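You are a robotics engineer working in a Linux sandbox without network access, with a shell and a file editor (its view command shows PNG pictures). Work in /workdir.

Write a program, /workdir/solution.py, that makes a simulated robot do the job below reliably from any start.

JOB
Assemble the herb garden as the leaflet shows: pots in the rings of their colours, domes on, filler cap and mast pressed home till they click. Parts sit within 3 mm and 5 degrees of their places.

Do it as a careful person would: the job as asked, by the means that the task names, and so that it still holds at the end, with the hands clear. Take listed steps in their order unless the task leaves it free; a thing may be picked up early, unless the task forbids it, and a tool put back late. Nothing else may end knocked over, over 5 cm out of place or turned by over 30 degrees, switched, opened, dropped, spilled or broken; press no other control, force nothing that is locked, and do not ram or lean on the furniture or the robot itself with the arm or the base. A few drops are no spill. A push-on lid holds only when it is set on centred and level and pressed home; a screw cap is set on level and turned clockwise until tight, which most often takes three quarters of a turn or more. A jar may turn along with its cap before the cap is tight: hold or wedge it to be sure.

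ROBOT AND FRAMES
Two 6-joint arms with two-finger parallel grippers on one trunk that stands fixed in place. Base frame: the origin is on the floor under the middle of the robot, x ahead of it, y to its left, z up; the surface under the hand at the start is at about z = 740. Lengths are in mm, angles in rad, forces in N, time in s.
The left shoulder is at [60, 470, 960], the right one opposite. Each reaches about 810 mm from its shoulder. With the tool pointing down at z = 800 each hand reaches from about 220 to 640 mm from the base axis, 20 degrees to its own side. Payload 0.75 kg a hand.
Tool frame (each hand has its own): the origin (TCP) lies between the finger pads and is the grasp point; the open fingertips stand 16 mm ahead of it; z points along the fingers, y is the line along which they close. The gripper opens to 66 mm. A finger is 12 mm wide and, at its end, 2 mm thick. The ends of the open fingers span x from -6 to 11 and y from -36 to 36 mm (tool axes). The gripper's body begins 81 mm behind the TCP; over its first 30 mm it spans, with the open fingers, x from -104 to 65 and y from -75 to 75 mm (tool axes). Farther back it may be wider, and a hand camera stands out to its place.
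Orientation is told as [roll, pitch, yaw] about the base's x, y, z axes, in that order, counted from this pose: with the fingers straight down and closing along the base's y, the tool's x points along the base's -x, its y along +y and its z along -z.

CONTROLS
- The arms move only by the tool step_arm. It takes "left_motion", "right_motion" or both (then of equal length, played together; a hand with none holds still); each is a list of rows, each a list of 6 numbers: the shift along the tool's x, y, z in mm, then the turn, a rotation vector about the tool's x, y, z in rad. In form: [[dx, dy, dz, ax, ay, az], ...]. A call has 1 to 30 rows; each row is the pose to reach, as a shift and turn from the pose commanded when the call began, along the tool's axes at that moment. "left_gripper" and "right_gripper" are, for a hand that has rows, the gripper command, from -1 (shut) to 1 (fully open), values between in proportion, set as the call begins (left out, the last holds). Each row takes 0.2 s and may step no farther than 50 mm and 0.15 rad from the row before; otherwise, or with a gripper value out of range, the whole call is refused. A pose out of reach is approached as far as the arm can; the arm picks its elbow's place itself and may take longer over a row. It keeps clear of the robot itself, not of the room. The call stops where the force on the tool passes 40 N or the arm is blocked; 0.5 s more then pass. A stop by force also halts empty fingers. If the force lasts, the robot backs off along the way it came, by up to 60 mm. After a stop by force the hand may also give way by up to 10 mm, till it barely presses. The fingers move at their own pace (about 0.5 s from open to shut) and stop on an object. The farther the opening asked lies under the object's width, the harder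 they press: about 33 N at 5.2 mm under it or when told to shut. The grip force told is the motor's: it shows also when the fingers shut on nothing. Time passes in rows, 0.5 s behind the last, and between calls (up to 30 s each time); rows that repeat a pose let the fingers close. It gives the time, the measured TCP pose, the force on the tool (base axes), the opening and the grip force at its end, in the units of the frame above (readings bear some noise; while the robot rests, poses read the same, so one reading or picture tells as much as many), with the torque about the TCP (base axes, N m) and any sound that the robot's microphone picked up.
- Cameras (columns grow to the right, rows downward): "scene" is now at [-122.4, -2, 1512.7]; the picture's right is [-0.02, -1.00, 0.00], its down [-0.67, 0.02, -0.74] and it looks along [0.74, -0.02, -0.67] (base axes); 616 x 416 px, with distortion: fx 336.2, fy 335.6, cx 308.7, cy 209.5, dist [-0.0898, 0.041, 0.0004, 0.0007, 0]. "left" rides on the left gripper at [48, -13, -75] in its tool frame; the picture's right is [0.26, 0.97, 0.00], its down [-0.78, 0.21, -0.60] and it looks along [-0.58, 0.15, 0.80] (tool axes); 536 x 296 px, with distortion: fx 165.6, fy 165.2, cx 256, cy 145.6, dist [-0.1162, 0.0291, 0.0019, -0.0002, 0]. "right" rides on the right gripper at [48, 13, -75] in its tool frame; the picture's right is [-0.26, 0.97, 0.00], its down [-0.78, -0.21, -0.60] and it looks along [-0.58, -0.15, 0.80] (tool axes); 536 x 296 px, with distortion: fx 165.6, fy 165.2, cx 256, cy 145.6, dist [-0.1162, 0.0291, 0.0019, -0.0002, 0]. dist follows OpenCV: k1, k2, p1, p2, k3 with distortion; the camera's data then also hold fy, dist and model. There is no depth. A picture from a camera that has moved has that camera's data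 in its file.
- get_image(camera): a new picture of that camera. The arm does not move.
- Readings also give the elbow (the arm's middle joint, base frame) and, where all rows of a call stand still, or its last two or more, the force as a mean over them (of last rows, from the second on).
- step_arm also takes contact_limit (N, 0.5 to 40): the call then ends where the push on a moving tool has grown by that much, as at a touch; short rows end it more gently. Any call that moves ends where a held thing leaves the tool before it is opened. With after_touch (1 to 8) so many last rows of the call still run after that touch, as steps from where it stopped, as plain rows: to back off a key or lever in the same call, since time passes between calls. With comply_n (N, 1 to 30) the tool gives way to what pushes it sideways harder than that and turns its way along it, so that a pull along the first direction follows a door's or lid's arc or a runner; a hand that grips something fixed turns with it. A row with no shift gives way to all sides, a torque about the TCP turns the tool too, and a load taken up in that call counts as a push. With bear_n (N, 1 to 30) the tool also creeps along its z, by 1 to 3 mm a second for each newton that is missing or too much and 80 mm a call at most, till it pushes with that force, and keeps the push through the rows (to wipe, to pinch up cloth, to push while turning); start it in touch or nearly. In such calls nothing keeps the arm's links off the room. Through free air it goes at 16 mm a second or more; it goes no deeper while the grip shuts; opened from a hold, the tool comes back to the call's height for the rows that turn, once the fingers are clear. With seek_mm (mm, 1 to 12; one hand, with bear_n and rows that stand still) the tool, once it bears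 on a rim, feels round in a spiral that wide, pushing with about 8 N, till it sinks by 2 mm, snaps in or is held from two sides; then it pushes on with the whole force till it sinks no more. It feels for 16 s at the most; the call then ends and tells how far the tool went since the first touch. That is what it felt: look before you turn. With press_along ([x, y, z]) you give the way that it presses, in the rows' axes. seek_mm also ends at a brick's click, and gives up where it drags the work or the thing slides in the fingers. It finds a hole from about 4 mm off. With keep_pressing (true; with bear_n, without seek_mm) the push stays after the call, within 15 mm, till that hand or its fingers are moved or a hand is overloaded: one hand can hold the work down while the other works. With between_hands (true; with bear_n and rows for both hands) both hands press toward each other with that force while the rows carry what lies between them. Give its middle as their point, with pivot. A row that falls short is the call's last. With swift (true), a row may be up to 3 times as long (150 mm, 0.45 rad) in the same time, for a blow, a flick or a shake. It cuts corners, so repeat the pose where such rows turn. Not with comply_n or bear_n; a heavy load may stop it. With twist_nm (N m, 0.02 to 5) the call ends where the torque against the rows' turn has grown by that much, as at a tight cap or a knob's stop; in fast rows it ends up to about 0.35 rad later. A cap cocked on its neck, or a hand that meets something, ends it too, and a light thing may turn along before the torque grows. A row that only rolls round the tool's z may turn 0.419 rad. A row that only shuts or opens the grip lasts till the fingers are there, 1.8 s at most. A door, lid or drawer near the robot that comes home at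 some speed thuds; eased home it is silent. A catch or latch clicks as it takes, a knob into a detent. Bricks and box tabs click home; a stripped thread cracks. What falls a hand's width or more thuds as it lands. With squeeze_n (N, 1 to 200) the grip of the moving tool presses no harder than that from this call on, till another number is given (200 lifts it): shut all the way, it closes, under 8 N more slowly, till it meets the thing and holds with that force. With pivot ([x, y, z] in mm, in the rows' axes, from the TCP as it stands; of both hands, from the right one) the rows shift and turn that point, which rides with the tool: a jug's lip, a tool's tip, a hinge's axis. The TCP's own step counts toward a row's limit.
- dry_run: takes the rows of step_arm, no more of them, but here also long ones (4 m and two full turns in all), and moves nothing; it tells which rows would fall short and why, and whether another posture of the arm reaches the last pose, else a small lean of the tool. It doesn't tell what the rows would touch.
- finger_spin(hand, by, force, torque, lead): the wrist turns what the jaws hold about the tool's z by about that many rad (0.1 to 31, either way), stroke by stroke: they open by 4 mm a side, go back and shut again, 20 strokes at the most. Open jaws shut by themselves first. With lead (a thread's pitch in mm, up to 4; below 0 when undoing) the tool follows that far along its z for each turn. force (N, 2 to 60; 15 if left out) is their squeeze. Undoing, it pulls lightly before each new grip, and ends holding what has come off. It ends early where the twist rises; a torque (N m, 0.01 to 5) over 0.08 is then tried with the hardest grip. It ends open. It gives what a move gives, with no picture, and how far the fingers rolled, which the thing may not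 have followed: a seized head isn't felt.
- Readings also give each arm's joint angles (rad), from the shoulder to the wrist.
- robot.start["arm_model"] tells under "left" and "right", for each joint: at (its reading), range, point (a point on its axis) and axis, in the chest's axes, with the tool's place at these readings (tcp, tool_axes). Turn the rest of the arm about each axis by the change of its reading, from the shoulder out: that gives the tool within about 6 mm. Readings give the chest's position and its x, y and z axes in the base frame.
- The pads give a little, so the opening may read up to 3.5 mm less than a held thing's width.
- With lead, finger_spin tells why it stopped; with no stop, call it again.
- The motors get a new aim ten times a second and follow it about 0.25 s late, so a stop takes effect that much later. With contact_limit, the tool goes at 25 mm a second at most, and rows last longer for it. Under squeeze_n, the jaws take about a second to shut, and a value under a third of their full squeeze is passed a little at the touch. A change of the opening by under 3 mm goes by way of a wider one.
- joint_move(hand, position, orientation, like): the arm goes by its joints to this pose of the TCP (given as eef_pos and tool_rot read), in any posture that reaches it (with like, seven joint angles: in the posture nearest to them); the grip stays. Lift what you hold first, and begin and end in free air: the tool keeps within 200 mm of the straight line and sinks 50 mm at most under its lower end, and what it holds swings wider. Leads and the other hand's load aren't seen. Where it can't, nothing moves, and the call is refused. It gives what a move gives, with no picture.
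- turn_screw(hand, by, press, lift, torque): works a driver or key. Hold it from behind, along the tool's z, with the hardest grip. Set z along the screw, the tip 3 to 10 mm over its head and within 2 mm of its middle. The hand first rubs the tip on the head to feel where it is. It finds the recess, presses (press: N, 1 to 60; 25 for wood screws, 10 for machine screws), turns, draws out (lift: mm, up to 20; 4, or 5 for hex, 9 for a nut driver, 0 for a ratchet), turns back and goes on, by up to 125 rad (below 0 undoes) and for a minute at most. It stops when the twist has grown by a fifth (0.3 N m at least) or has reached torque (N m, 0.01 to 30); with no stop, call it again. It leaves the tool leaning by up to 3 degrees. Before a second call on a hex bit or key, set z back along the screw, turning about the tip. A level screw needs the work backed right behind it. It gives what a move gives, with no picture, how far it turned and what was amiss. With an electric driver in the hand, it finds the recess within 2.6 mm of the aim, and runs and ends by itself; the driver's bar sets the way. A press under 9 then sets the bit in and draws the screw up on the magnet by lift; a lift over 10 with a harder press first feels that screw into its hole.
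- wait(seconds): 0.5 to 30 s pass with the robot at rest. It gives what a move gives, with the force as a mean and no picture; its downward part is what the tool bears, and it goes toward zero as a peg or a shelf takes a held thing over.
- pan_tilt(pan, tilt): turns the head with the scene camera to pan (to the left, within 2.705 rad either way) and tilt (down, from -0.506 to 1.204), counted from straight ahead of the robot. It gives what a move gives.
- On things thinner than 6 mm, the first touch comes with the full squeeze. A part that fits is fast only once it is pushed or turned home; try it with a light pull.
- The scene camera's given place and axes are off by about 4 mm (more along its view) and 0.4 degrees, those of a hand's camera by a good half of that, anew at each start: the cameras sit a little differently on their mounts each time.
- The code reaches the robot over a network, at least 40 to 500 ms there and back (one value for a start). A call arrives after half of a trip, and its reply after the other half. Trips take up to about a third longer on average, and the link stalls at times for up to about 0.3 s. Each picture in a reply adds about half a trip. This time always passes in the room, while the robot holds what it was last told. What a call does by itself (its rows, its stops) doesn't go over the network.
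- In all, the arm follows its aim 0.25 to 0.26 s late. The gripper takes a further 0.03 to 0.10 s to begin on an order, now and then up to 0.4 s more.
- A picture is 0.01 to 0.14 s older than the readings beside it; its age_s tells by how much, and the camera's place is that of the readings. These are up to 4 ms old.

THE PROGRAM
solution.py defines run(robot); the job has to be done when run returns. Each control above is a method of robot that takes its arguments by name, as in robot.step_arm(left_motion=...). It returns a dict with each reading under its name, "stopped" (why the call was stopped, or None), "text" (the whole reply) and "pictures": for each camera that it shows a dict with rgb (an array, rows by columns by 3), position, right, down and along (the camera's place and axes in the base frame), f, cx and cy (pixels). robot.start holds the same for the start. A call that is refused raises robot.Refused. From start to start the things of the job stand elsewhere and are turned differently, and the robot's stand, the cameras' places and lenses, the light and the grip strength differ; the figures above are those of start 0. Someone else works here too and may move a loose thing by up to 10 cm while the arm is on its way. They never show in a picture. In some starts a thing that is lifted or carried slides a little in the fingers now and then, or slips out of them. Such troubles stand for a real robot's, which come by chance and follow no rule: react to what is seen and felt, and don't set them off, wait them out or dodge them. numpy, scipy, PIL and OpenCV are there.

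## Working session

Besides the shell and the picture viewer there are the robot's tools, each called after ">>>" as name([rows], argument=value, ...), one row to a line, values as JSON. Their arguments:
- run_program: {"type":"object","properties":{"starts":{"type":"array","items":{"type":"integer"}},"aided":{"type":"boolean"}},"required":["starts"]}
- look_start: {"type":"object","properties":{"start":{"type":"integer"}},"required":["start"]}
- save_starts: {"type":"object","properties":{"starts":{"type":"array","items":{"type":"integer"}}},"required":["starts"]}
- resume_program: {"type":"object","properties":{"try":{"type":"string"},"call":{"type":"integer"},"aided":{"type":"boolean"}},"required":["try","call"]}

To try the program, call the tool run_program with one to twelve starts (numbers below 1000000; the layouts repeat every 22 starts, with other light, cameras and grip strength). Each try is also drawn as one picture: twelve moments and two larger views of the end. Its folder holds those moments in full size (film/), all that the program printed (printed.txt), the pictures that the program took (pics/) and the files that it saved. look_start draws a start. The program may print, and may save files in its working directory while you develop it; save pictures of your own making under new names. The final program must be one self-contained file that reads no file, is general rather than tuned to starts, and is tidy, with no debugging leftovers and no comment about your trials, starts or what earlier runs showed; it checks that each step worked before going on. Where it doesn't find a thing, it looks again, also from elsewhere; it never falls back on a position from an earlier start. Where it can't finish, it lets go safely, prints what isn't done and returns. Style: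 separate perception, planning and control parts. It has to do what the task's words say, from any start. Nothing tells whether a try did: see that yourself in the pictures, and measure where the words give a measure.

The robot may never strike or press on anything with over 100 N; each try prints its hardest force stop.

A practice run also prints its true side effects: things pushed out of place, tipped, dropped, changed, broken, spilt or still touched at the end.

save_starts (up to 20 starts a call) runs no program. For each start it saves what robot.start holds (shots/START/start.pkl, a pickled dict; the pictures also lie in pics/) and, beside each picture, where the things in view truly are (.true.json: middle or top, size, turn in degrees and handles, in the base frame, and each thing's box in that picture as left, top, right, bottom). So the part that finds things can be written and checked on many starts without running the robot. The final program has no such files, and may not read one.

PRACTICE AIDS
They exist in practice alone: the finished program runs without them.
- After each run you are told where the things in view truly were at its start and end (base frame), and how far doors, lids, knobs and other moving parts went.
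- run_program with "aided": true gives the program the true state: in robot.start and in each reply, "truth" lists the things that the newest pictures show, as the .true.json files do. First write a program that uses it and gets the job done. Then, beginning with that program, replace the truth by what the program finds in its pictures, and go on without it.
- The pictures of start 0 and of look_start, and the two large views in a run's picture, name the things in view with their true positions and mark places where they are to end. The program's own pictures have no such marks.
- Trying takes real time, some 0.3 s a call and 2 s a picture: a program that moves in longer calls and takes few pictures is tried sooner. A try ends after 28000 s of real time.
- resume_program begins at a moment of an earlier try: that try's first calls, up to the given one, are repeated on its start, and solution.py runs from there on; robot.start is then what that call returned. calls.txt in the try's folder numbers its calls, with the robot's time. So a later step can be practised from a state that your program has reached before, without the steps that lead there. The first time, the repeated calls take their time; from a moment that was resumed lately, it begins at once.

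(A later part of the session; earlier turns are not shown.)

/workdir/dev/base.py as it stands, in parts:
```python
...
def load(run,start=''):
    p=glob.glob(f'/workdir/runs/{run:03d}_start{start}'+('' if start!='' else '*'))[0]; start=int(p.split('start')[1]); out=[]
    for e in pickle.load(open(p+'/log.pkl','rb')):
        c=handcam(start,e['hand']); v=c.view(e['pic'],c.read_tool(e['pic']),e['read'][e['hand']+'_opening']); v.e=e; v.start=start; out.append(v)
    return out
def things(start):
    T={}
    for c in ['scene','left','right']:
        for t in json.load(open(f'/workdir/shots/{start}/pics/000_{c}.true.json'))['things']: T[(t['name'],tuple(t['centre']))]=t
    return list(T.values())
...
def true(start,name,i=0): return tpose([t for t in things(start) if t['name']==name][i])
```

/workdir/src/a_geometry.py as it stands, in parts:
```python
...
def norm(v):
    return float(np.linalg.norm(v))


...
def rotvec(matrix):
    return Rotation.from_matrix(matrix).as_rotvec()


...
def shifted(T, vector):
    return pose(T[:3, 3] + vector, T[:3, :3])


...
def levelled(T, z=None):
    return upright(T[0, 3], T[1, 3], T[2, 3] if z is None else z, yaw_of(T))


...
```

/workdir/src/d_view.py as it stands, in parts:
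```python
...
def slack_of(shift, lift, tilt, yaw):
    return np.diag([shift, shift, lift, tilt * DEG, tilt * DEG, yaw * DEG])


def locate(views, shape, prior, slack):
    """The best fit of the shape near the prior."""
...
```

```bash
cd /workdir; cat dev/base.py dev/shapefit.py dev/geo3.py dev/explib.py dev/e4.py dev/cal3.py dev/cal2.py dev/lag.py; cat mont.py
```

```text
import sys,glob,pickle,json
for f in sorted(glob.glob('/workdir/src/[a-y]_*.py')): exec(compile(open(f).read(),f,'exec'))
np.set_printoptions(precision=2,suppress=True,linewidth=200)
def draw(view,items,scale=3,crop=True,rot180=False,pad=15,size=None):
    im=cv2.resize(view.rgb.astype(np.uint8),None,fx=scale,fy=scale,interpolation=cv2.INTER_CUBIC)[:,:,::-1].copy()
    allp=[]
    for shape,T in items:
        o=Outline(view,shape,T)
        if not len(o): continue
        d,c=o.match(1.5)
        for p,dd,cc in zip(o.pixels,d,c):
            cv2.circle(im,tuple(np.rint((p+0.5)*scale-0.5).astype(int)),1,(0,255,0) if cc>0.15 and abs(dd)<0.9 else (0,0,255),-1)
        allp.append(o.pixels)
    if crop and allp:
        a=np.vstack(allp); lo=((a.min(0)-pad).clip(0)*scale).astype(int); hi=((a.max(0)+pad)*scale).astype(int)
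        im=im[lo[1]:hi[1],lo[0]:hi[0]]
    if rot180: im=im[::-1,::-1].copy()
    return im
def montage(ims,cols,out='/workdir/m.png',cell=(400,300),labels=None):
    w,h=cell; M=np.zeros((h*((len(ims)+cols-1)//cols),w*cols,3),np.uint8)
    for k,i in enumerate(ims):
        s=min(w/i.shape[1],h/i.shape[0]); i=cv2.resize(i,(max(1,int(i.shape[1]*s)),max(1,int(i.shape[0]*s))),interpolation=cv2.INTER_AREA if s<1 else cv2.INTER_LINEAR)
        if labels: cv2.putText(i,str(labels[k]),(2,12),0,0.45,(0,255,255),1)
        M[k//cols*h:k//cols*h+i.shape[0],k%cols*w:k%cols*w+i.shape[1]]=i
    cv2.imwrite(out,M)
R0=np.diag([-1.,1,-1])
def rotm(rpy): return Rotation.from_euler('xyz',rpy).as_matrix()@R0
_cams={}
def handcam(start,h):
    if (start,h) not in _cams:
        d=pickle.load(open(f'/workdir/shots/{start}/start.pkl','rb'))
        _cams[start,h]=HandCamera(d['pictures'][h],pose(d[h+'_eef_pos'],rotm(d[h+'_tool_rot'])),d[h+'_opening'])
    return _cams[start,h]
def load(run,start=''):
    p=glob.glob(f'/workdir/runs/{run:03d}_start{start}'+('' if start!='' else '*'))[0]; start=int(p.split('start')[1]); out=[]
    for e in pickle.load(open(p+'/log.pkl','rb')):
        c=handcam(start,e['hand']); v=c.view(e['pic'],c.read_tool(e['pic']),e['read'][e['hand']+'_opening']); v.e=e; v.start=start; out.append(v)
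    return out
def things(start):
    T={}
    for c in ['scene','left','right']:
        for t in json.load(open(f'/workdir/shots/{start}/pics/000_{c}.true.json'))['things']: T[(t['name'],tuple(t['centre']))]=t
    return list(T.values())
OFF={'herb trough':(0,-18.5),'grow lamp':(0,0)}
def tpose(t):
    T=upright(t['centre'][0],t['centre'][1],t['foot_top_z'][0],t['yaw']*DEG)
    return T@pose((*OFF.get(t['name'],(0,0)),0))
def true(start,name,i=0): return tpose([t for t in things(start) if t['name']==name][i])
from base import *
def shapefit(build,par,free,obs,iters=8,reach=(3,3,2,2,1.5),sig=3.0,verbose=True):
    """obs: list of dict(view,T,prior,slack[,kw])"""
    par=dict(par); p0=dict(par)
    for it in range(iters):
        rc=reach[min(it,len(reach)-1)]
        H=np.eye(len(free))/sig**2; g=np.array([(p0[k]-par[k])/sig**2 for k in free]); sup=[]; rms=[]
        cache={}
        for ob in obs:
            kw=ob.get('kw',{}); key=str(kw)
            if key not in cache: cache[key]=(build(par,**kw),[build({**par,k:par[k]+1e-3},**kw) for k in free])
            S,Ss=cache[key]; v=ob['view']
            f=refine([v],S,ob['T'],ob['prior'],ob['slack'],(rc,rc)); ob['T']=T=f.T; sup.append(f.support)
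            o=Outline(v,S,T)
            if len(o)<8: continue
            d,c=o.match(rc); J=o.jacobian(); eye=apply(inv(T),v.eye); r0=S.seen_from(eye)[0]
            Js=[]
            for S2 in Ss:
                r=S2.seen_from(eye)[0]
                Js.append(((v.project(apply(T,r[o.index,:3]))-o.pixels)*o.normal).sum(1)/1e-3 if r.shape==r0.shape else 0*d)
            Js=np.array(Js).T; w=o.weight*c*(c>0.08)/(1+(d/(rc*0.4))**2)**2/0.36
            St=np.linalg.inv(ob['slack']@ob['slack'].T)
            A=J.T@(J*w[:,None])+St; B=J.T@(Js*w[:,None]); gp=J.T@(w*d)+St@twist_between(T,ob['prior'])
            H+=Js.T@(Js*w[:,None])-B.T@np.linalg.solve(A,B); g+=Js.T@(w*d)-B.T@np.linalg.solve(A,gp)
            rms.append(np.sqrt((w*d*d).sum()/max(w.sum(),1e-9)))
        st=np.linalg.solve(H,g)
        for k,s in zip(free,st): par[k]+=float(s)
    sd=np.sqrt(np.diag(np.linalg.inv(H)))
    if verbose:
        print(' '.join(f'{k}={par[k]:.2f}({s:.2f})' for k,s in zip(free,sd))); print('support',np.array(sup),'rms %.2f'%np.mean(rms))
    return par
from shapefit import *
def pot(p,c='green'):
    S=Shape(2.5); h=p['h']; b=p['b']; R=27.5
    S.circle(R,h,'any'); S.circle(p['ri'],h,'dark'); S.circle(p['r0'],0,c); S.circle(p['rb'],b,'any')
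    S.flank((p['rb'],b),(R,h),c); S.flank((p['r0'],0),(p['r1'],b),c)
    S.solids+=[lathe([(p['rb'],b),(R,h)]),lathe([(p['r0'],0),(p['r1'],b)]),lathe([(8,h),(17,h+10),(17,h+20),(8,75)])]
    return S
def cap(p):
    S=Shape(2.0); S.circle(18,0,'blue'); S.circle(p['rt'],17,'any'); S.flank((18,0),(18,16),'blue'); S.solids+=[lathe([(18,0),(18,16),(p['rt'],17)])]; return S
def flo(p):
    S=Shape(2.0); S.circle(15,0,'orange'); S.circle(15,p['h'],'any'); S.flank((15,0),(15,p['h']),'orange'); S.flank((p['r'],p['h']),(p['r'],p['t']),'any'); S.flank((p['rt'],p['t']),(p['rt'],78),'orange')
    S.circle(p['rt'],p['t'],'orange'); S.circle(p['r'],p['h'],'any')
    S.solids+=[lathe([(15,0),(15,p['h'])]),lathe([(p['r'],0),(p['r'],p['t'])]),lathe([(p['rt'],p['t']),(p['rt'],80)])]; return S
def dome(p):
    S=Shape(2.0); S.circle(p['rk'],43,'bright'); S.circle(p['rk'],p['zk'],'bright'); S.circle(24,p['zf'],'any');S.circle(p['rs'],0,'any'); S.flank((p['r0'],10),(p['r1'],25),'any')
    S.solids+=[lathe([(p['rk'],p['zk']),(p['rk'],43)])]; return S
def lamp(p):
    S=Shape(3.0); y0=-55.5; y1=p['y1']; h=p['h']
    S.rectangle((-110,110),(y0,y1),h,'any',corner=4); S.rectangle((-110,110),(y0,y1),0,'dark',corner=4)
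    w=p['w']; sy=p['sy']; S.rectangle((-w,w),(sy-w,sy+w),30,'any'); S.rectangle((-w,w),(sy-w,sy+w),p['z0'],'dark')
    k=p['k']; S.rectangle((-k,k),(sy-k,sy+k),30,'dark')
    for a,b in itertools.product((1,-1),(1,-1)): S.line((a*w,sy+b*w,p['z0']),(a*w,sy+b*w,30),(a,b,0),'dark')
    for s in (1,-1): S.line((s*p['aw'],y1,p['ah']),(s*p['aw'],sy-w,p['ah']),s*X,'any'); S.line((s*p['aw'],y1,p['a0']),(s*p['aw'],sy-w,p['a0']),s*X,'dark')
    S.circle(p['br'],h,'bright',centre=(p['bx'],p['by']))
    S.solids+=[box((-110,110),(y0,y1),(0,h)),box((-w,w),(sy-w,sy+w),(p['z0'],30)),box((-p['aw'],p['aw']),(y1,sy),(p['a0'],p['ah']))]
    return S
def mast(p):
    S=Shape(4.0); k=p['k']; z=p['z']
    for a,b in itertools.product((1,-1),(1,-1)): S.line((a*8,b*8,35),(a*8,b*8,z),(a,b,0),'any'); S.line((a*k,b*k,z),(a*k,b*k,229),(a,b,0),'dark')
    S.rectangle((-8,8),(-8,8),z,'any'); S.rectangle((-k,k),(-k,k),230,'dark')
    S.solids+=[box((-8,8),(-8,8),(0,z)),box((-k,k),(-k,k),(z,230))]; return S
V=load(5)+load(7)+load(8)
ims=[]
def go(build,par,items,maxd,n=4,reach=(4,4,4,3,3,2,2,1.5)):
    obs=[]
    for T0,kw in items:
      for v in V:
        if v.start==0 and norm(v.eye-T0[:3,3])<maxd and len(Outline(v,build(par,**kw),T0))>0.55*build(par,**kw).seen_from(apply(inv(T0),v.eye))[1].sum():
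            E=nudged(v.tool,np.r_[1,1,3,np.array([1.4,1.3,1.2])*DEG] if v.e['hand']=='right' else np.r_[0,2,4,np.array([-2.6,3,3])*DEG])@inv(v.tool)
            P=inv(E)@T0; sl=slack_of(6,4,1.2,1.5)
            f=locate([v],build(par,**kw),P,sl)
            if f.support>0.45: obs.append(dict(view=v,T=f.T,prior=P,slack=sl,kw=kw))
    obs.sort(key=lambda o:norm(o['view'].eye-o['T'][:3,3]))
    par=shapefit(build,par,list(par),obs,iters=12,reach=reach)
    ims.extend(draw(o['view'],[(build(par,**o['kw']),o['T'])],scale=5,pad=8,rot180=True) for o in obs[:n])
go(pot,dict(h=52,b=40,ri=24,r0=18,r1=23,rb=27.5),[(true(0,'basil pot'),dict(c='green')),(true(0,'thyme pot'),dict(c='yellow')),(true(0,'sage pot'),dict(c='purple'))],240,5)
go(cap,dict(rt=17.5),[(true(0,'filler cap'),{})],240,2)
go(flo,dict(h=18,r=5,t=66,rt=5),[(true(0,'float gauge'),{})],240,3)
go(dome,dict(rk=8,zk=39,zf=5,rs=22,r0=23,r1=22),[(true(0,'seedling dome',i),{}) for i in range(3)],200,3)
go(lamp,dict(y1=-15.5,h=12,w=15,sy=40.5,z0=0,k=6.5,aw=10,ah=16,a0=4,br=6,bx=90,by=-35.5),[(true(0,'grow lamp'),{})],330,4)
go(mast,dict(k=6,z=205),[(true(0,'lamp mast'),{})],300,3)
montage(ims,5,cell=(330,300))
import numpy as np, pickle, os, sys, cv2
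from scipy.spatial.transform import Rotation as Rot
np.set_printoptions(precision=2,suppress=True,linewidth=200)
R0=np.diag([-1.,1,-1])
def rotm(rpy): return Rot.from_euler('xyz',rpy).as_matrix()@R0
def rv(v): return Rot.from_rotvec(v).as_matrix()
def unit(v): v=np.array(v,float); return v/np.linalg.norm(v)
def Rz(a): return rv([0,0,a])
def Ry(a): return rv([0,a,0])
def Rx(a): return rv([a,0,0])
SH={'left':np.array([60,470,960.]),'right':np.array([60,-470,960.])}
def tool(yaw,tilt,spin=0):
    "deg; lean outward along yaw"
    return Rz(np.radians(yaw))@Ry(-np.radians(tilt))@Rz(np.radians(spin))@R0
def wd(n,p,R): return np.linalg.norm(p-200*R[:,2]-SH[n])
def radial(n,p): d=np.array(p)-SH[n]; return np.degrees(np.arctan2(d[1],d[0]))
CAMP={'left':np.array([48,-13,-75.]),'right':np.array([48,13,-75.])}
CAMA={'left':unit([-.58,.15,.8]),'right':unit([-.58,-.15,.8])}
LOG=[]; MOVES=[]
class Arm:
    def __init__(s,robot,name):
        s.r=robot; s.n=name; s.last=robot.start
        s.sync()
    def sync(s):
        s.p=np.array(s.last[s.n+'_eef_pos'],float); s.R=rotm(s.last[s.n+'_tool_rot'])
    def meas(s): return np.array(s.last[s.n+'_eef_pos'],float),rotm(s.last[s.n+'_tool_rot'])
    def go(s,p,R=None,grip=None,step=40,hold=2,quiet=False,**kw):
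        p=np.array(p,float); R=s.R if R is None else R
        d=s.R.T@(p-s.p); w=Rot.from_matrix(s.R.T@R).as_rotvec()
        n=int(max(1,np.ceil(np.linalg.norm(d)/step),np.ceil(np.linalg.norm(w)/0.13)))
        if n+hold>30:
            s.go((s.p+p)/2,s.R@rv(w/2),grip,step,0,quiet,**kw); return s.go(p,R,grip,step,hold,quiet,**kw)
        rows=[list(np.r_[d,w]*(i+1)/n) for i in range(n)]; rows+=[rows[-1]]*hold
        a={s.n+'_motion':rows}
        if grip is not None: a[s.n+'_gripper']=grip
        o=s.r.step_arm(**a,**kw); MOVES.append(dict(hand=s.n,p0=s.p,R0=s.R,p=p,R=R,n=n,hold=hold,read={k:v for k,v in o.items() if k not in('pictures','truth')})); s.p=p; s.R=R; s.last=o
        mp,mR=s.meas()
        ex=[l for l in o['text'].split('\n') if not l.startswith(('left_','right_','chest','head','time_s','left joints','right joints','truth'))]
        if not quiet or o['stopped']: print(s.n,'cmd',p,'wd %.0f'%wd(s.n,p,R),'err',mp-p,np.degrees(Rot.from_matrix(mR@R.T).as_rotvec()),'F',o[s.n+'_contact_force'],'op',o[s.n+'_opening'],o[s.n+'_gripper_force'],o['stopped'],o['time_s'],ex)
        if o['stopped']: s.sync()
        return o
    def pic(s,tag=''):
        o=s.r.get_image(camera=s.n); P=o['pictures'][s.n]
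        LOG.append(dict(tag=tag,hand=s.n,pic=P,read={k:v for k,v in s.last.items() if k not in('pictures','text','truth')},truth=o.get('truth')))
        return P
    def view(s,target,dist,R,tag='',off=(0,0,0)):
        p=np.array(target,float)-dist*(R@CAMA[s.n])-R@CAMP[s.n]+np.array(off)
        s.go(p,R); return s.pic(tag)
def save(): pickle.dump(LOG,open('log.pkl','wb')); pickle.dump(MOVES,open('moves.pkl','wb'))
def truth(robot,name,o=None):
    return [t for t in (o or robot.start)['truth'] if t['name']==name]
def local(t,v): return np.array(t['centre'])+Rz(np.radians(t['yaw']))@np.array(v,float)
import time
def run(robot):
    t0=time.time()
    L=Arm(robot,'left'); R=Arm(robot,'right')
    rng=np.random.default_rng(1)
    home={'left':np.array([350,330,1000.]),'right':np.array([330,-330,1000.])}
    for A in (L,R):
        o=robot.joint_move(hand=A.n,position=list(home[A.n]),orientation=[0,0,0]); A.last=o; A.p=home[A.n].copy(); A.R=tool(0,0)
        print(o[A.n+'_eef_pos'],o[A.n+'_tool_rot'],o['time_s'],o['stopped'])
    tr=np.array(truth(robot,'herb trough')[0]['centre']); dk=np.array(truth(robot,'pot deck')[0]['centre'])
    for A in (L,R):
        k=0
        while k<22:
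            tg=dk if A is L and k>=15 else tr
            tilt=rng.uniform(-5,45) if k%5 else rng.uniform(45,65)
            p=np.array([rng.uniform(280,500),rng.uniform(-110,130),rng.uniform(860,980)])
            if tg is dk: p=dk+[rng.uniform(-120,120),rng.uniform(-100,100),rng.uniform(70,200)]
            Rm=tool(radial(A.n,p)+rng.uniform(-35,35),tilt,rng.uniform(-60,60))
            cam=p+Rm@CAMP[A.n]; v=Rm.T@unit(tg-cam)
            if wd(A.n,p,Rm)>585 or wd(A.n,p,Rm)<300 or abs(v[1])>0.4 or not -0.55<v[0]<0.0 or np.linalg.norm(tg-cam)>300: continue
            if (p-200*Rm[:,2])[2]<1000 and np.hypot(*(p-200*Rm[:,2]-SH[A.n])[:2])<350: continue
            A.go(p,Rm,quiet=True,step=35,hold=3); A.pic('cal'); k+=1
            for j in range(2): A.go(p+rng.normal(size=3)*[15,15,0]*(wd(A.n,p,Rm)<560)+[0,0,rng.uniform(-15,50)],quiet=True,step=10,hold=2)
        A.go(home[A.n],tool(0,0))
    save(); print('real',time.time()-t0)
from base import *
from scipy.optimize import least_squares
D=pickle.load(open('cal.pkl','rb'))
for st,h in ((0,'right'),(16,'right'),(5,'right')):
    M=[m for m in pickle.load(open(f'../runs/009_start{st}/moves.pkl','rb')) if m['hand']==h]
    Q=np.array([np.delete(m['read'][h+'_joint angles'],2) for m in M])
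    Rs=[r for r in D[st] if r['h']==h]
    for r in Rs:
        i=np.abs(Q-r['q']).max(1).argmin(); r['dir']=np.sign(Q[i]-Q[i-1]); r['tau']=gravity_torque(h,r['q']); r['F']=M[i]['read'][h+'_mean force']
    for mode in (0,1,2,3):
        def res(x,raw=False):
            o=[]
            for r in Rs:
                feat=[0*r['q'],r['dir'],r['q']-np.mean([a['q'] for a in Rs],0),np.sin(3*r['q'])][mode]
                q=r['q']+x[:6]*DEG+x[6:12]*DEG*feat
                Tt=chain(h,q)[0]; c=x[12:15] if r['name'][0]=='h' else x[15:18]
                tw=twist_between(Tt,r['T0']@upright(c[0],c[1],0,c[2]*DEG)@inv(r['T'])@r['tool']); tw[3:]/=DEG; o.append(tw)
            if raw: return np.array(o)
            return np.r_[(np.array(o)/[1,1,1,.25,.25,.25]).ravel(),x[:6]/5,x[6:12]/2,x[12:18]/0.3]
        s=least_squares(res,np.zeros(18),loss='soft_l1')
        print(st,mode,'off',s.x[:6],'k',s.x[6:12],'rms',np.sqrt((res(s.x,True)**2).mean(0)))
        if mode==0 and st==0:
            for r,e in zip(Rs,res(s.x,True)): print('   ',r['name'][0],r['q'],r['dir'].astype(int),'%.2f'%r['tau'][4],e,'sp %.2f'%(r['sp'][3:].max()/DEG))
for v in load(8):
    best=max((locate([v],TROUGH,shifted(true(1,'herb trough'),(-dx,0,0)),slack_of(15,6,3,3)) for dx in (0,40,90)),key=lambda f:f.support); print(best.T[:3,3],rotvec(best.T[:3,:3]@levelled(best.T)[:3,:3].T)/DEG,best.support)
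from base import *
from scipy.optimize import least_squares
D=pickle.load(open('cal.pkl','rb'))
for sag in (0,1,2):
  print('mode',sag)
  for st,R in D.items():
    for h in ('left','right'):
        Rs=[r for r in R if r['h']==h]
        if len(Rs)<6: continue
        for r in Rs: r['tau']=gravity_torque(h,r['q'])
        def res(x,raw=False):
            o=[]
            for r in Rs:
                q=r['q']+x[:6]*DEG+(x[6:12]*DEG*r['tau'] if sag>=1 else 0)+(x[18:24]*DEG*np.tanh(r['tau']/0.1) if sag>=2 else 0)
                Tt=chain(h,q)[0]; c=x[12:15] if r['name'][0]=='h' else x[15:18]
                Tm=r['T0']@upright(c[0],c[1],0,c[2]*DEG)@inv(r['T'])@r['tool']
                tw=twist_between(Tt,Tm); tw[3:]/=DEG; o.append(tw)
            if raw: return np.array(o)
            return np.r_[(np.array(o)/[1,1,1,.25,.25,.25]).ravel(),x[:6]/5,x[6:12]/[1,1,1,3,3,3],x[12:18]/0.3,x[18:]/1]
        s=least_squares(res,np.zeros(24),loss='soft_l1')
        print(st,h[0],len(Rs),'off',s.x[:6],'sag',s.x[7:12] if sag else '','play',s.x[19:] if sag>1 else '','rms',np.sqrt((res(s.x,True)**2).mean(0)))
from base import *
for st in (0,5,16,21):
  M=pickle.load(open(f'../runs/009_start{st}/moves.pkl','rb'))
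  for h in ('left','right'):
    rows=[]; prev=None
    for m in M:
        if m['hand']!=h: continue
        r=m['read']
        if 'out of reach' in r['text'] or r['stopped']: break
        qr=np.delete(r[h+'_joint angles'],2); T=pose(r[h+'_eef_pos'],rotm(r[h+'_tool_rot']))
        q=joint_angles(h,T,qr); T1=pose(m['p'],m['R']); qc=joint_angles(h,T1,qr)
        if q is None or qc is None: continue
        qb=joint_angles(h,nudged(T1,-0.3*twist_between(pose(m['p0'],m['R0']),T1)),qr)
        if qb is None: continue
        J=arm_jacobian(h,q); tq=J.T@np.r_[np.array(r[h+'_mean force'])/1000,r[h+'_wrist_torque']]
        if prev is not None and abs(q[4])>0.3: rows.append(np.array([qc-q,q-prev,qc-qb,gravity_torque(h,q),tq]))
        prev=q
    A=np.array(rows)
    if len(A)<20: continue
    print(st,h,len(A))
    for j in range(6):
        lag,mv,dc,tau,tq=A[:,:,j].T; ok=(np.abs(mv)>0.008)&(np.sign(mv)==np.sign(dc)); s=np.sign(mv)
        Xm=np.c_[1+0*s,tau,s,s*np.abs(tau)][ok]; c=np.linalg.solve(Xm.T@Xm+1e-3*np.eye(4),Xm.T@lag[ok]*1000)
        k=np.polyfit(lag,tq,1)
        print('  j',j,ok.sum(),'c0,ctau,w0,wtau',c,'rms %.1f'%np.std(Xm@c-lag[ok]*1000),'tau %.1f..%.1f'%(tau.min(),tau.max()),'K',k,'r %.2f'%np.corrcoef(lag,tq)[0,1])
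import sys,cv2,numpy as np
# usage: mont.py out cols scale [r] files...
out=sys.argv[1]; cols=int(sys.argv[2]); sc=float(sys.argv[3]); fs=sys.argv[4:]
rot=False
if fs[0]=='r': rot=True; fs=fs[1:]
ims=[]
for f in fs:
    crop=None
    if ':' in f: f,c=f.split(':'); crop=[int(x) for x in c.split(',')]
    im=cv2.imread(f)
    if crop: im=im[crop[1]:crop[3],crop[0]:crop[2]]
    if rot and 'scene' not in f: im=im[::-1,::-1]
    im=cv2.resize(im,None,fx=sc,fy=sc,interpolation=cv2.INTER_CUBIC if sc>=1 else cv2.INTER_AREA)
    cv2.putText(im,f.split('/')[-1][:-4],(2,12),0,0.45,(0,0,255),1)
    ims.append(im)
h=max(i.shape[0] for i in ims); w=max(i.shape[1] for i in ims)
M=np.zeros((h*((len(ims)+cols-1)//cols),w*cols,3),np.uint8)
for k,i in enumerate(ims): M[k//cols*h:k//cols*h+i.shape[0],k%cols*w:k%cols*w+i.shape[1]]=i
cv2.imwrite(out,M)
```

View /workdir/start0/pics/000_scene.png

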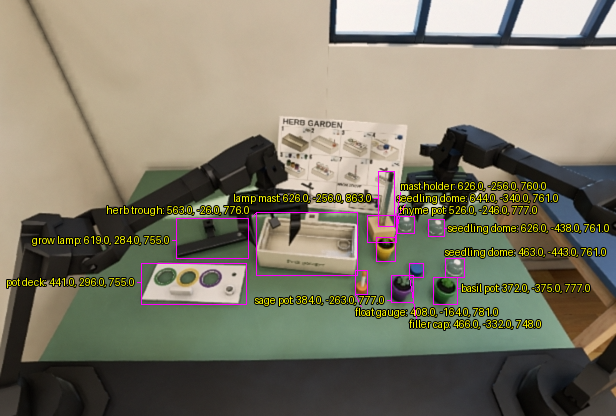

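```bash
cd /workdir/dev; cat > q1.py <<'E'
from base import *
for s in range(22):
    d=pickle.load(open(f'../shots/{s}/start.pkl','rb'))
    Tn={t['name']:t for t in things(s)}
    g=lambda n:(Tn[n]['centre'][:2],Tn[n]['yaw']) if n in Tn else None
    lam=true(s,'grow lamp')
    print(s,np.array(d['left_eef_pos']).round(),np.array(d['right_eef_pos']).round(),'z',Tn['herb trough']['foot_top_z'],'tr',g('herb trough'),'lamp',g('grow lamp'),'%.0f'%norm(lam[:2,3]-SHOULDER['left'][:2]),'leaf',g('leaflet'),Tn['leaflet']['size'] if 'leaflet' in Tn else '', 'mast',g('lamp mast'))
print(sorted({t['name'] for s in range(22) for t in things(s)}))
print(things(0)[0])
for v in load(8):
    best=max((locate([v],TROUGH,shifted(true(1,'herb trough'),(-dx,0,0)),slack_of(15,6,3,3)) for dx in (0,40,90)),key=lambda f:f.support); print(v.e['tag'],best.T[:3,3],rotvec(best.T[:3,:3]@levelled(best.T)[:3,:3].T)/DEG,'%.2f'%best.support)
E
python q1.py; cat ../runs/008_start1/printed.txt | cut -c1-220 | tail -22
```

```text
0 [ 350.   50. 1013.] [ 428. -303. 1002.] z [740.0, 812.0] tr ([563.0, -26.0], -98.0) lamp ([619.0, 284.0], -72.0) 589 leaf None  mast ([626.0, -256.0], -82.0)
1 [ 344.   85. 1035.] [ 342. -240. 1017.] z [740.0, 812.0] tr ([578.0, -9.0], -82.0) lamp ([574.0, 283.0], -84.0) 547 leaf None  mast ([672.0, -215.0], -88.0)
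2 [ 343.   90. 1032.] [ 355. -222. 1020.] z [740.0, 812.0] tr ([554.0, -40.0], -98.0) lamp ([696.0, 271.0], -59.0) 666 leaf None  mast ([635.0, -245.0], -90.0)
3 [ 334.  119. 1027.] [ 261. -128. 1082.] z [740.0, 812.0] tr ([566.0, -15.0], -78.0) lamp ([629.0, 341.0], -100.0) 583 leaf None  mast ([647.0, -253.0], -104.0)
4 [349.  58. 971.] [ 357. -218. 1056.] z [740.0, 812.0] tr ([579.0, -43.0], -94.0) lamp ([665.0, 276.0], -104.0) 635 leaf None  mast ([639.0, -246.0], -91.0)
5 [ 345.   79. 1009.] [ 337. -249. 1078.] z [740.0, 812.0] tr ([530.0, -39.0], -80.0) lamp ([711.0, 262.0], -111.0) 683 leaf None  mast ([648.0, -251.0], -95.0)
6 [ 342.   90. 1032.] [ 392. -233. 1024.] z [740.0, 812.0] tr ([506.0, -43.0], -97.0) lamp ([612.0, 315.0], -96.0) 573 leaf None  mast ([686.0, -256.0], -83.0)
7 [ 284.   58. 1048.] [ 362. -210. 1054.] z [740.0, 812.0] tr ([550.0, -40.0], -79.0) lamp ([652.0, 341.0], -108.0) 606 leaf None  mast ([651.0, -254.0], -95.0)
8 [ 280.   77. 1055.] [ 296. -194. 1098.] z [740.0, 812.0] tr ([558.0, -15.0], -90.0) lamp ([681.0, 274.0], -60.0) 651 leaf None  mast ([642.0, -244.0], -92.0)
9 [ 279.   80. 1050.] [ 347. -234. 1041.] z [740.0, 812.0] tr ([579.0, -30.0], -101.0) lamp ([645.0, 270.0], -91.0) 618 leaf None  mast ([666.0, -263.0], -83.0)
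10 [346.  77. 971.] [ 437. -274. 1023.] z [740.0, 812.0] tr ([590.0, -9.0], -100.0) lamp ([645.0, 340.0], -88.0) 599 leaf None  mast ([663.0, -224.0], -110.0)
11 [ 276.   90. 1077.] [ 343. -239. 1008.] z [740.0, 812.0] tr ([586.0, -11.0], -76.0) lamp ([646.0, 287.0], -84.0) 614 leaf None  mast ([651.0, -236.0], -101.0)
12 [ 342.   90. 1022.] [ 329. -259. 1039.] z [740.0, 812.0] tr ([533.0, -23.0], -113.0) lamp ([637.0, 299.0], -82.0) 602 leaf None  mast ([626.0, -264.0], -80.0)
13 [ 344.   84. 1020.] [ 346. -235. 1038.] z [740.0, 812.0] tr ([507.0, -27.0], -120.0) lamp ([628.0, 347.0], -72.0) 581 leaf None  mast ([628.0, -261.0], -95.0)
14 [ 285.   56. 1057.] [ 309. -173. 1064.] z [740.0, 812.0] tr ([542.0, -12.0], -101.0) lamp ([737.0, 289.0], -58.0) 701 leaf None  mast ([628.0, -253.0], -85.0)
15 [ 344.   84. 1041.] [ 461. -366. 1035.] z [740.0, 812.0] tr ([540.0, -7.0], -84.0) lamp ([758.0, 276.0], -111.0) 724 leaf None  mast ([628.0, -238.0], -74.0)
16 [ 285.   56. 1055.] [ 422. -304. 1018.] z [740.0, 812.0] tr ([500.0, -11.0], -101.0) lamp ([652.0, 304.0], -81.0) 615 leaf None  mast ([635.0, -251.0], -81.0)
17 [346.  71. 971.] [ 348. -233. 1062.] z [740.0, 812.0] tr ([506.0, 4.0], -90.0) lamp ([671.0, 281.0], -100.0) 640 leaf None  mast ([625.0, -200.0], -97.0)
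18 [ 346.   74. 1006.] [ 374. -187. 1017.] z [740.0, 812.0] tr ([544.0, -37.0], -86.0) lamp ([686.0, 322.0], -98.0) 643 leaf None  mast ([693.0, -228.0], -89.0)
19 [ 337.  110. 1033.] [ 359. -214. 1030.] z [740.0, 812.0] tr ([549.0, -37.0], -103.0) lamp ([556.0, 322.0], -94.0) 518 leaf None  mast ([652.0, -254.0], -90.0)
20 [ 336.  112. 1018.] [ 364. -206. 1038.] z [740.0, 812.0] tr ([575.0, -39.0], -93.0) lamp ([604.0, 264.0], -82.0) 582 leaf None  mast ([641.0, -241.0], -102.0)
21 [347.  67. 971.] [ 355. -220. 1012.] z [740.0, 812.0] tr ([499.0, -17.0], -76.0) lamp ([658.0, 328.0], -102.0) 615 leaf None  mast ([643.0, -267.0], -91.0)
['basil pot', 'filler cap', 'float gauge', 'grow lamp', 'herb trough', 'lamp mast', 'mast holder', 'pot deck', 'sage pot', 'seedling dome', 'thyme pot']
{'name': 'herb trough', 'centre': [563.0, -26.0, 776.0], 'size': [280.0, 177.0, 72.0], 'yaw': -98.0, 'tilt': 0, 'foot_top_z': [740.0, 812.0], 'box': [328, 42, 554, 106]}
g [563.83  -8.85 738.94] [ 0.32 -1.12  0.  ] 0.87
g [563.18  -9.09 739.31] [ 0.51 -1.17  0.  ] 0.80
g [563.23  -8.99 739.14] [ 0.45 -1.15  0.  ] 0.80
g [533.7  -15.63 739.41] [ 0.38 -1.31  0.  ] 0.75
g [472.56  -0.97 739.13] [ 0.17 -1.23  0.  ] 0.72
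  1.5 [-1.6  1.6 -1.5] [-0.24  0.01 -0.25] [-0.7, 0.9, 0.5] [0.89, 0.609, 0.0, 1.25, -0.051, 0.941, 0.131]
  0.0 [-0.4  0.8 -1.6] [-0.4   0.02 -0.29] [0.1, 0.9, 0.1] [0.887, 0.609, 0.0, 1.25, -0.049, 0.941, 0.126]
 -1.5 [ 0.6 -0.5 -1.7] [-0.4   0.02 -0.29] [-0.8, -0.9, 0.0] [0.883, 0.609, 0.0, 1.251, -0.047, 0.941, 0.122]
 -3.0 [ 1.6 -1.2 -1.6] [-0.4   0.01 -0.18] [0.5, 1.1, 1.8] [0.881, 0.609, 0.0, 1.251, -0.047, 0.941, 0.119]
 -4.5 [ 3.1 -2.7 -2. ] [-0.4   0.02 -0.29] [0.8, 1.8, 1.4] [0.876, 0.609, 0.0, 1.251, -0.045, 0.941, 0.115]
 -6.0 [ 4.  -3.6 -2.1] [-0.48  0.1  -0.29] [0.9, 1.8, 1.3] [0.874, 0.609, 0.0, 1.251, -0.044, 0.941, 0.112]
 -7.5 [ 6.  -5.2 -2.4] [-0.32  0.09 -0.25] [1.5, 3.3, 1.0] [0.869, 0.609, 0.0, 1.253, -0.042, 0.939, 0.106]
 -9.0 [ 6.6 -5.9 -2.5] [-0.32  0.09 -0.25] [0.7, 1.1, -0.6] [0.867, 0.609, 0.0, 1.253, -0.042, 0.939, 0.105]
 -7.5 [ 6.6 -6.  -2.7] [-0.4   0.17 -0.25] [1.4, 2.6, 2.1] [0.867, 0.609, 0.0, 1.253, -0.04, 0.939, 0.105]
 -6.0 [ 5.5 -5.3 -2.9] [-0.4   0.17 -0.25] [0.8, 0.1, 0.6] [0.869, 0.609, 0.0, 1.255, -0.04, 0.939, 0.105]
 -4.5 [ 4.4 -4.4 -3.2] [-0.4   0.17 -0.25] [0.0, -0.5, -0.3] [0.873, 0.609, 0.0, 1.255, -0.042, 0.939, 0.108]
 -3.0 [ 3.4 -3.5 -3. ] [-0.44  0.13 -0.16] [0.6, -0.4, 0.4] [0.874, 0.609, 0.0, 1.255, -0.042, 0.937, 0.112]
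 -1.5 [ 2.3 -2.4 -3. ] [-0.44  0.13 -0.16] [-0.5, 0.2, 0.5] [0.878, 0.609, 0.0, 1.255, -0.044, 0.937, 0.115]
  0.0 [ 0.8 -1.1 -3. ] [-0.44  0.13 -0.16] [0.3, -1.0, 0.2] [0.881, 0.609, 0.0, 1.255, -0.045, 0.937, 0.119]
wait [ 0.6 -0.9 -3. ]
right cmd [494.82 -20.69 860.  ] wd 583 err [0.18 0.19 2.  ] [-0.08 -0.01  0.09] F [-6.6, -5.3, -0.6] op 50.0 0.2 None 107.8 []
right cmd [494.82 -20.69 805.  ] wd 578 err [1.78 1.39 6.7 ] [ 0.15 -0.35  0.21] F [0.8, 0.9, 1.1] op 50.0 0.1 None 109.7 []
right cmd [494.82 -20.69 805.  ] wd 578 err [2.28 1.39 6.3 ] [ 0.28 -0.48  0.36] F [0.1, -1.7, 6.5] op 12.7 32.9 None 112.0 []
right cmd [434.82  -5.69 805.  ] wd 543 err [ 31.98 -16.71   6.1 ] [ 0.37 -2.15 -2.53] F [21.0, 1.1, 5.6] op 12.8 32.9 None 114.9 []
right cmd [374.82   9.31 805.  ] wd 514 err [ 30.78 -14.41   5.4 ] [ 0.2  -1.34 -3.23] F [15.8, -1.8, 6.7] op 12.7 32.6 None 117.8 []
right cmd [374.82   9.31 805.  ] wd 514 err [11.88 -4.61  2.4 ] [-0.01 -0.89 -1.12] F [6.8, 1.3, 3.0] op 50.7 2.5 None 120.0 []
right cmd [374.82   9.31 905.  ] wd 528 err [  0.08  -4.41 -20.  ] [-1.78  1.03 -0.15] F [-0.4, 0.3, -2.4] op 49.7 0.1 None 121.7 []
```

```bash
cd /workdir/dev; python lag.py | cut -c1-120; cd ..; python mont.py m.png 3 0.8 shots/{2,5,15,18,13,10}/pics/000_scene.png
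```

```text
0 right 66
  j 0 51 c0,ctau,w0,wtau [-0.36  0.    2.38  0.  ] rms 1.6 tau 0.0..0.0 K [-22.36   0.02] r -0.27
  j 1 43 c0,ctau,w0,wtau [-6.81 -2.68 10.59  1.29] rms 2.4 tau 3.7..8.2 K [-9.81  0.06] r -0.29
  j 2 55 c0,ctau,w0,wtau [-0.02 -2.07 10.12 -0.89] rms 4.5 tau 2.7..3.6 K [-123.56   -0.66] r -0.83
  j 3 47 c0,ctau,w0,wtau [-0.47 -7.03  2.8  -4.8 ] rms 3.9 tau -0.2..0.2 K [1.02 0.01] r 0.06
  j 4 58 c0,ctau,w0,wtau [ 0.87 -5.34  2.9   1.34] rms 3.2 tau -0.4..0.4 K [42.45  0.07] r 0.27
  j 5 51 c0,ctau,w0,wtau [  0.49 -13.23   3.64 -44.22] rms 4.6 tau -0.1..0.0 K [-0.12 -0.  ] r -0.02
5 right 57
  j 0 42 c0,ctau,w0,wtau [-0.01  0.    2.58  0.  ] rms 1.4 tau 0.0..0.0 K [-10.86  -0.01] r -0.16
  j 1 36 c0,ctau,w0,wtau [ 6.   -4.34 18.14  0.3 ] rms 3.2 tau 5.8..8.6 K [-3.97  0.25] r -0.11
  j 2 54 c0,ctau,w0,wtau [-13.38   2.36  18.83  -3.81] rms 5.9 tau 2.8..3.6 K [-92.06  -0.18] r -0.59
  j 3 33 c0,ctau,w0,wtau [  0.92 -20.1    0.87   7.94] rms 4.5 tau -0.2..0.2 K [3.33 0.  ] r 0.24
  j 4 52 c0,ctau,w0,wtau [  0.92 -10.53   1.77   6.72] rms 4.2 tau -0.3..0.3 K [35.49  0.23] r 0.21
  j 5 41 c0,ctau,w0,wtau [ -0.67 -10.05   3.64 -12.68] rms 3.7 tau -0.0..0.1 K [0.46 0.01] r 0.09
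```

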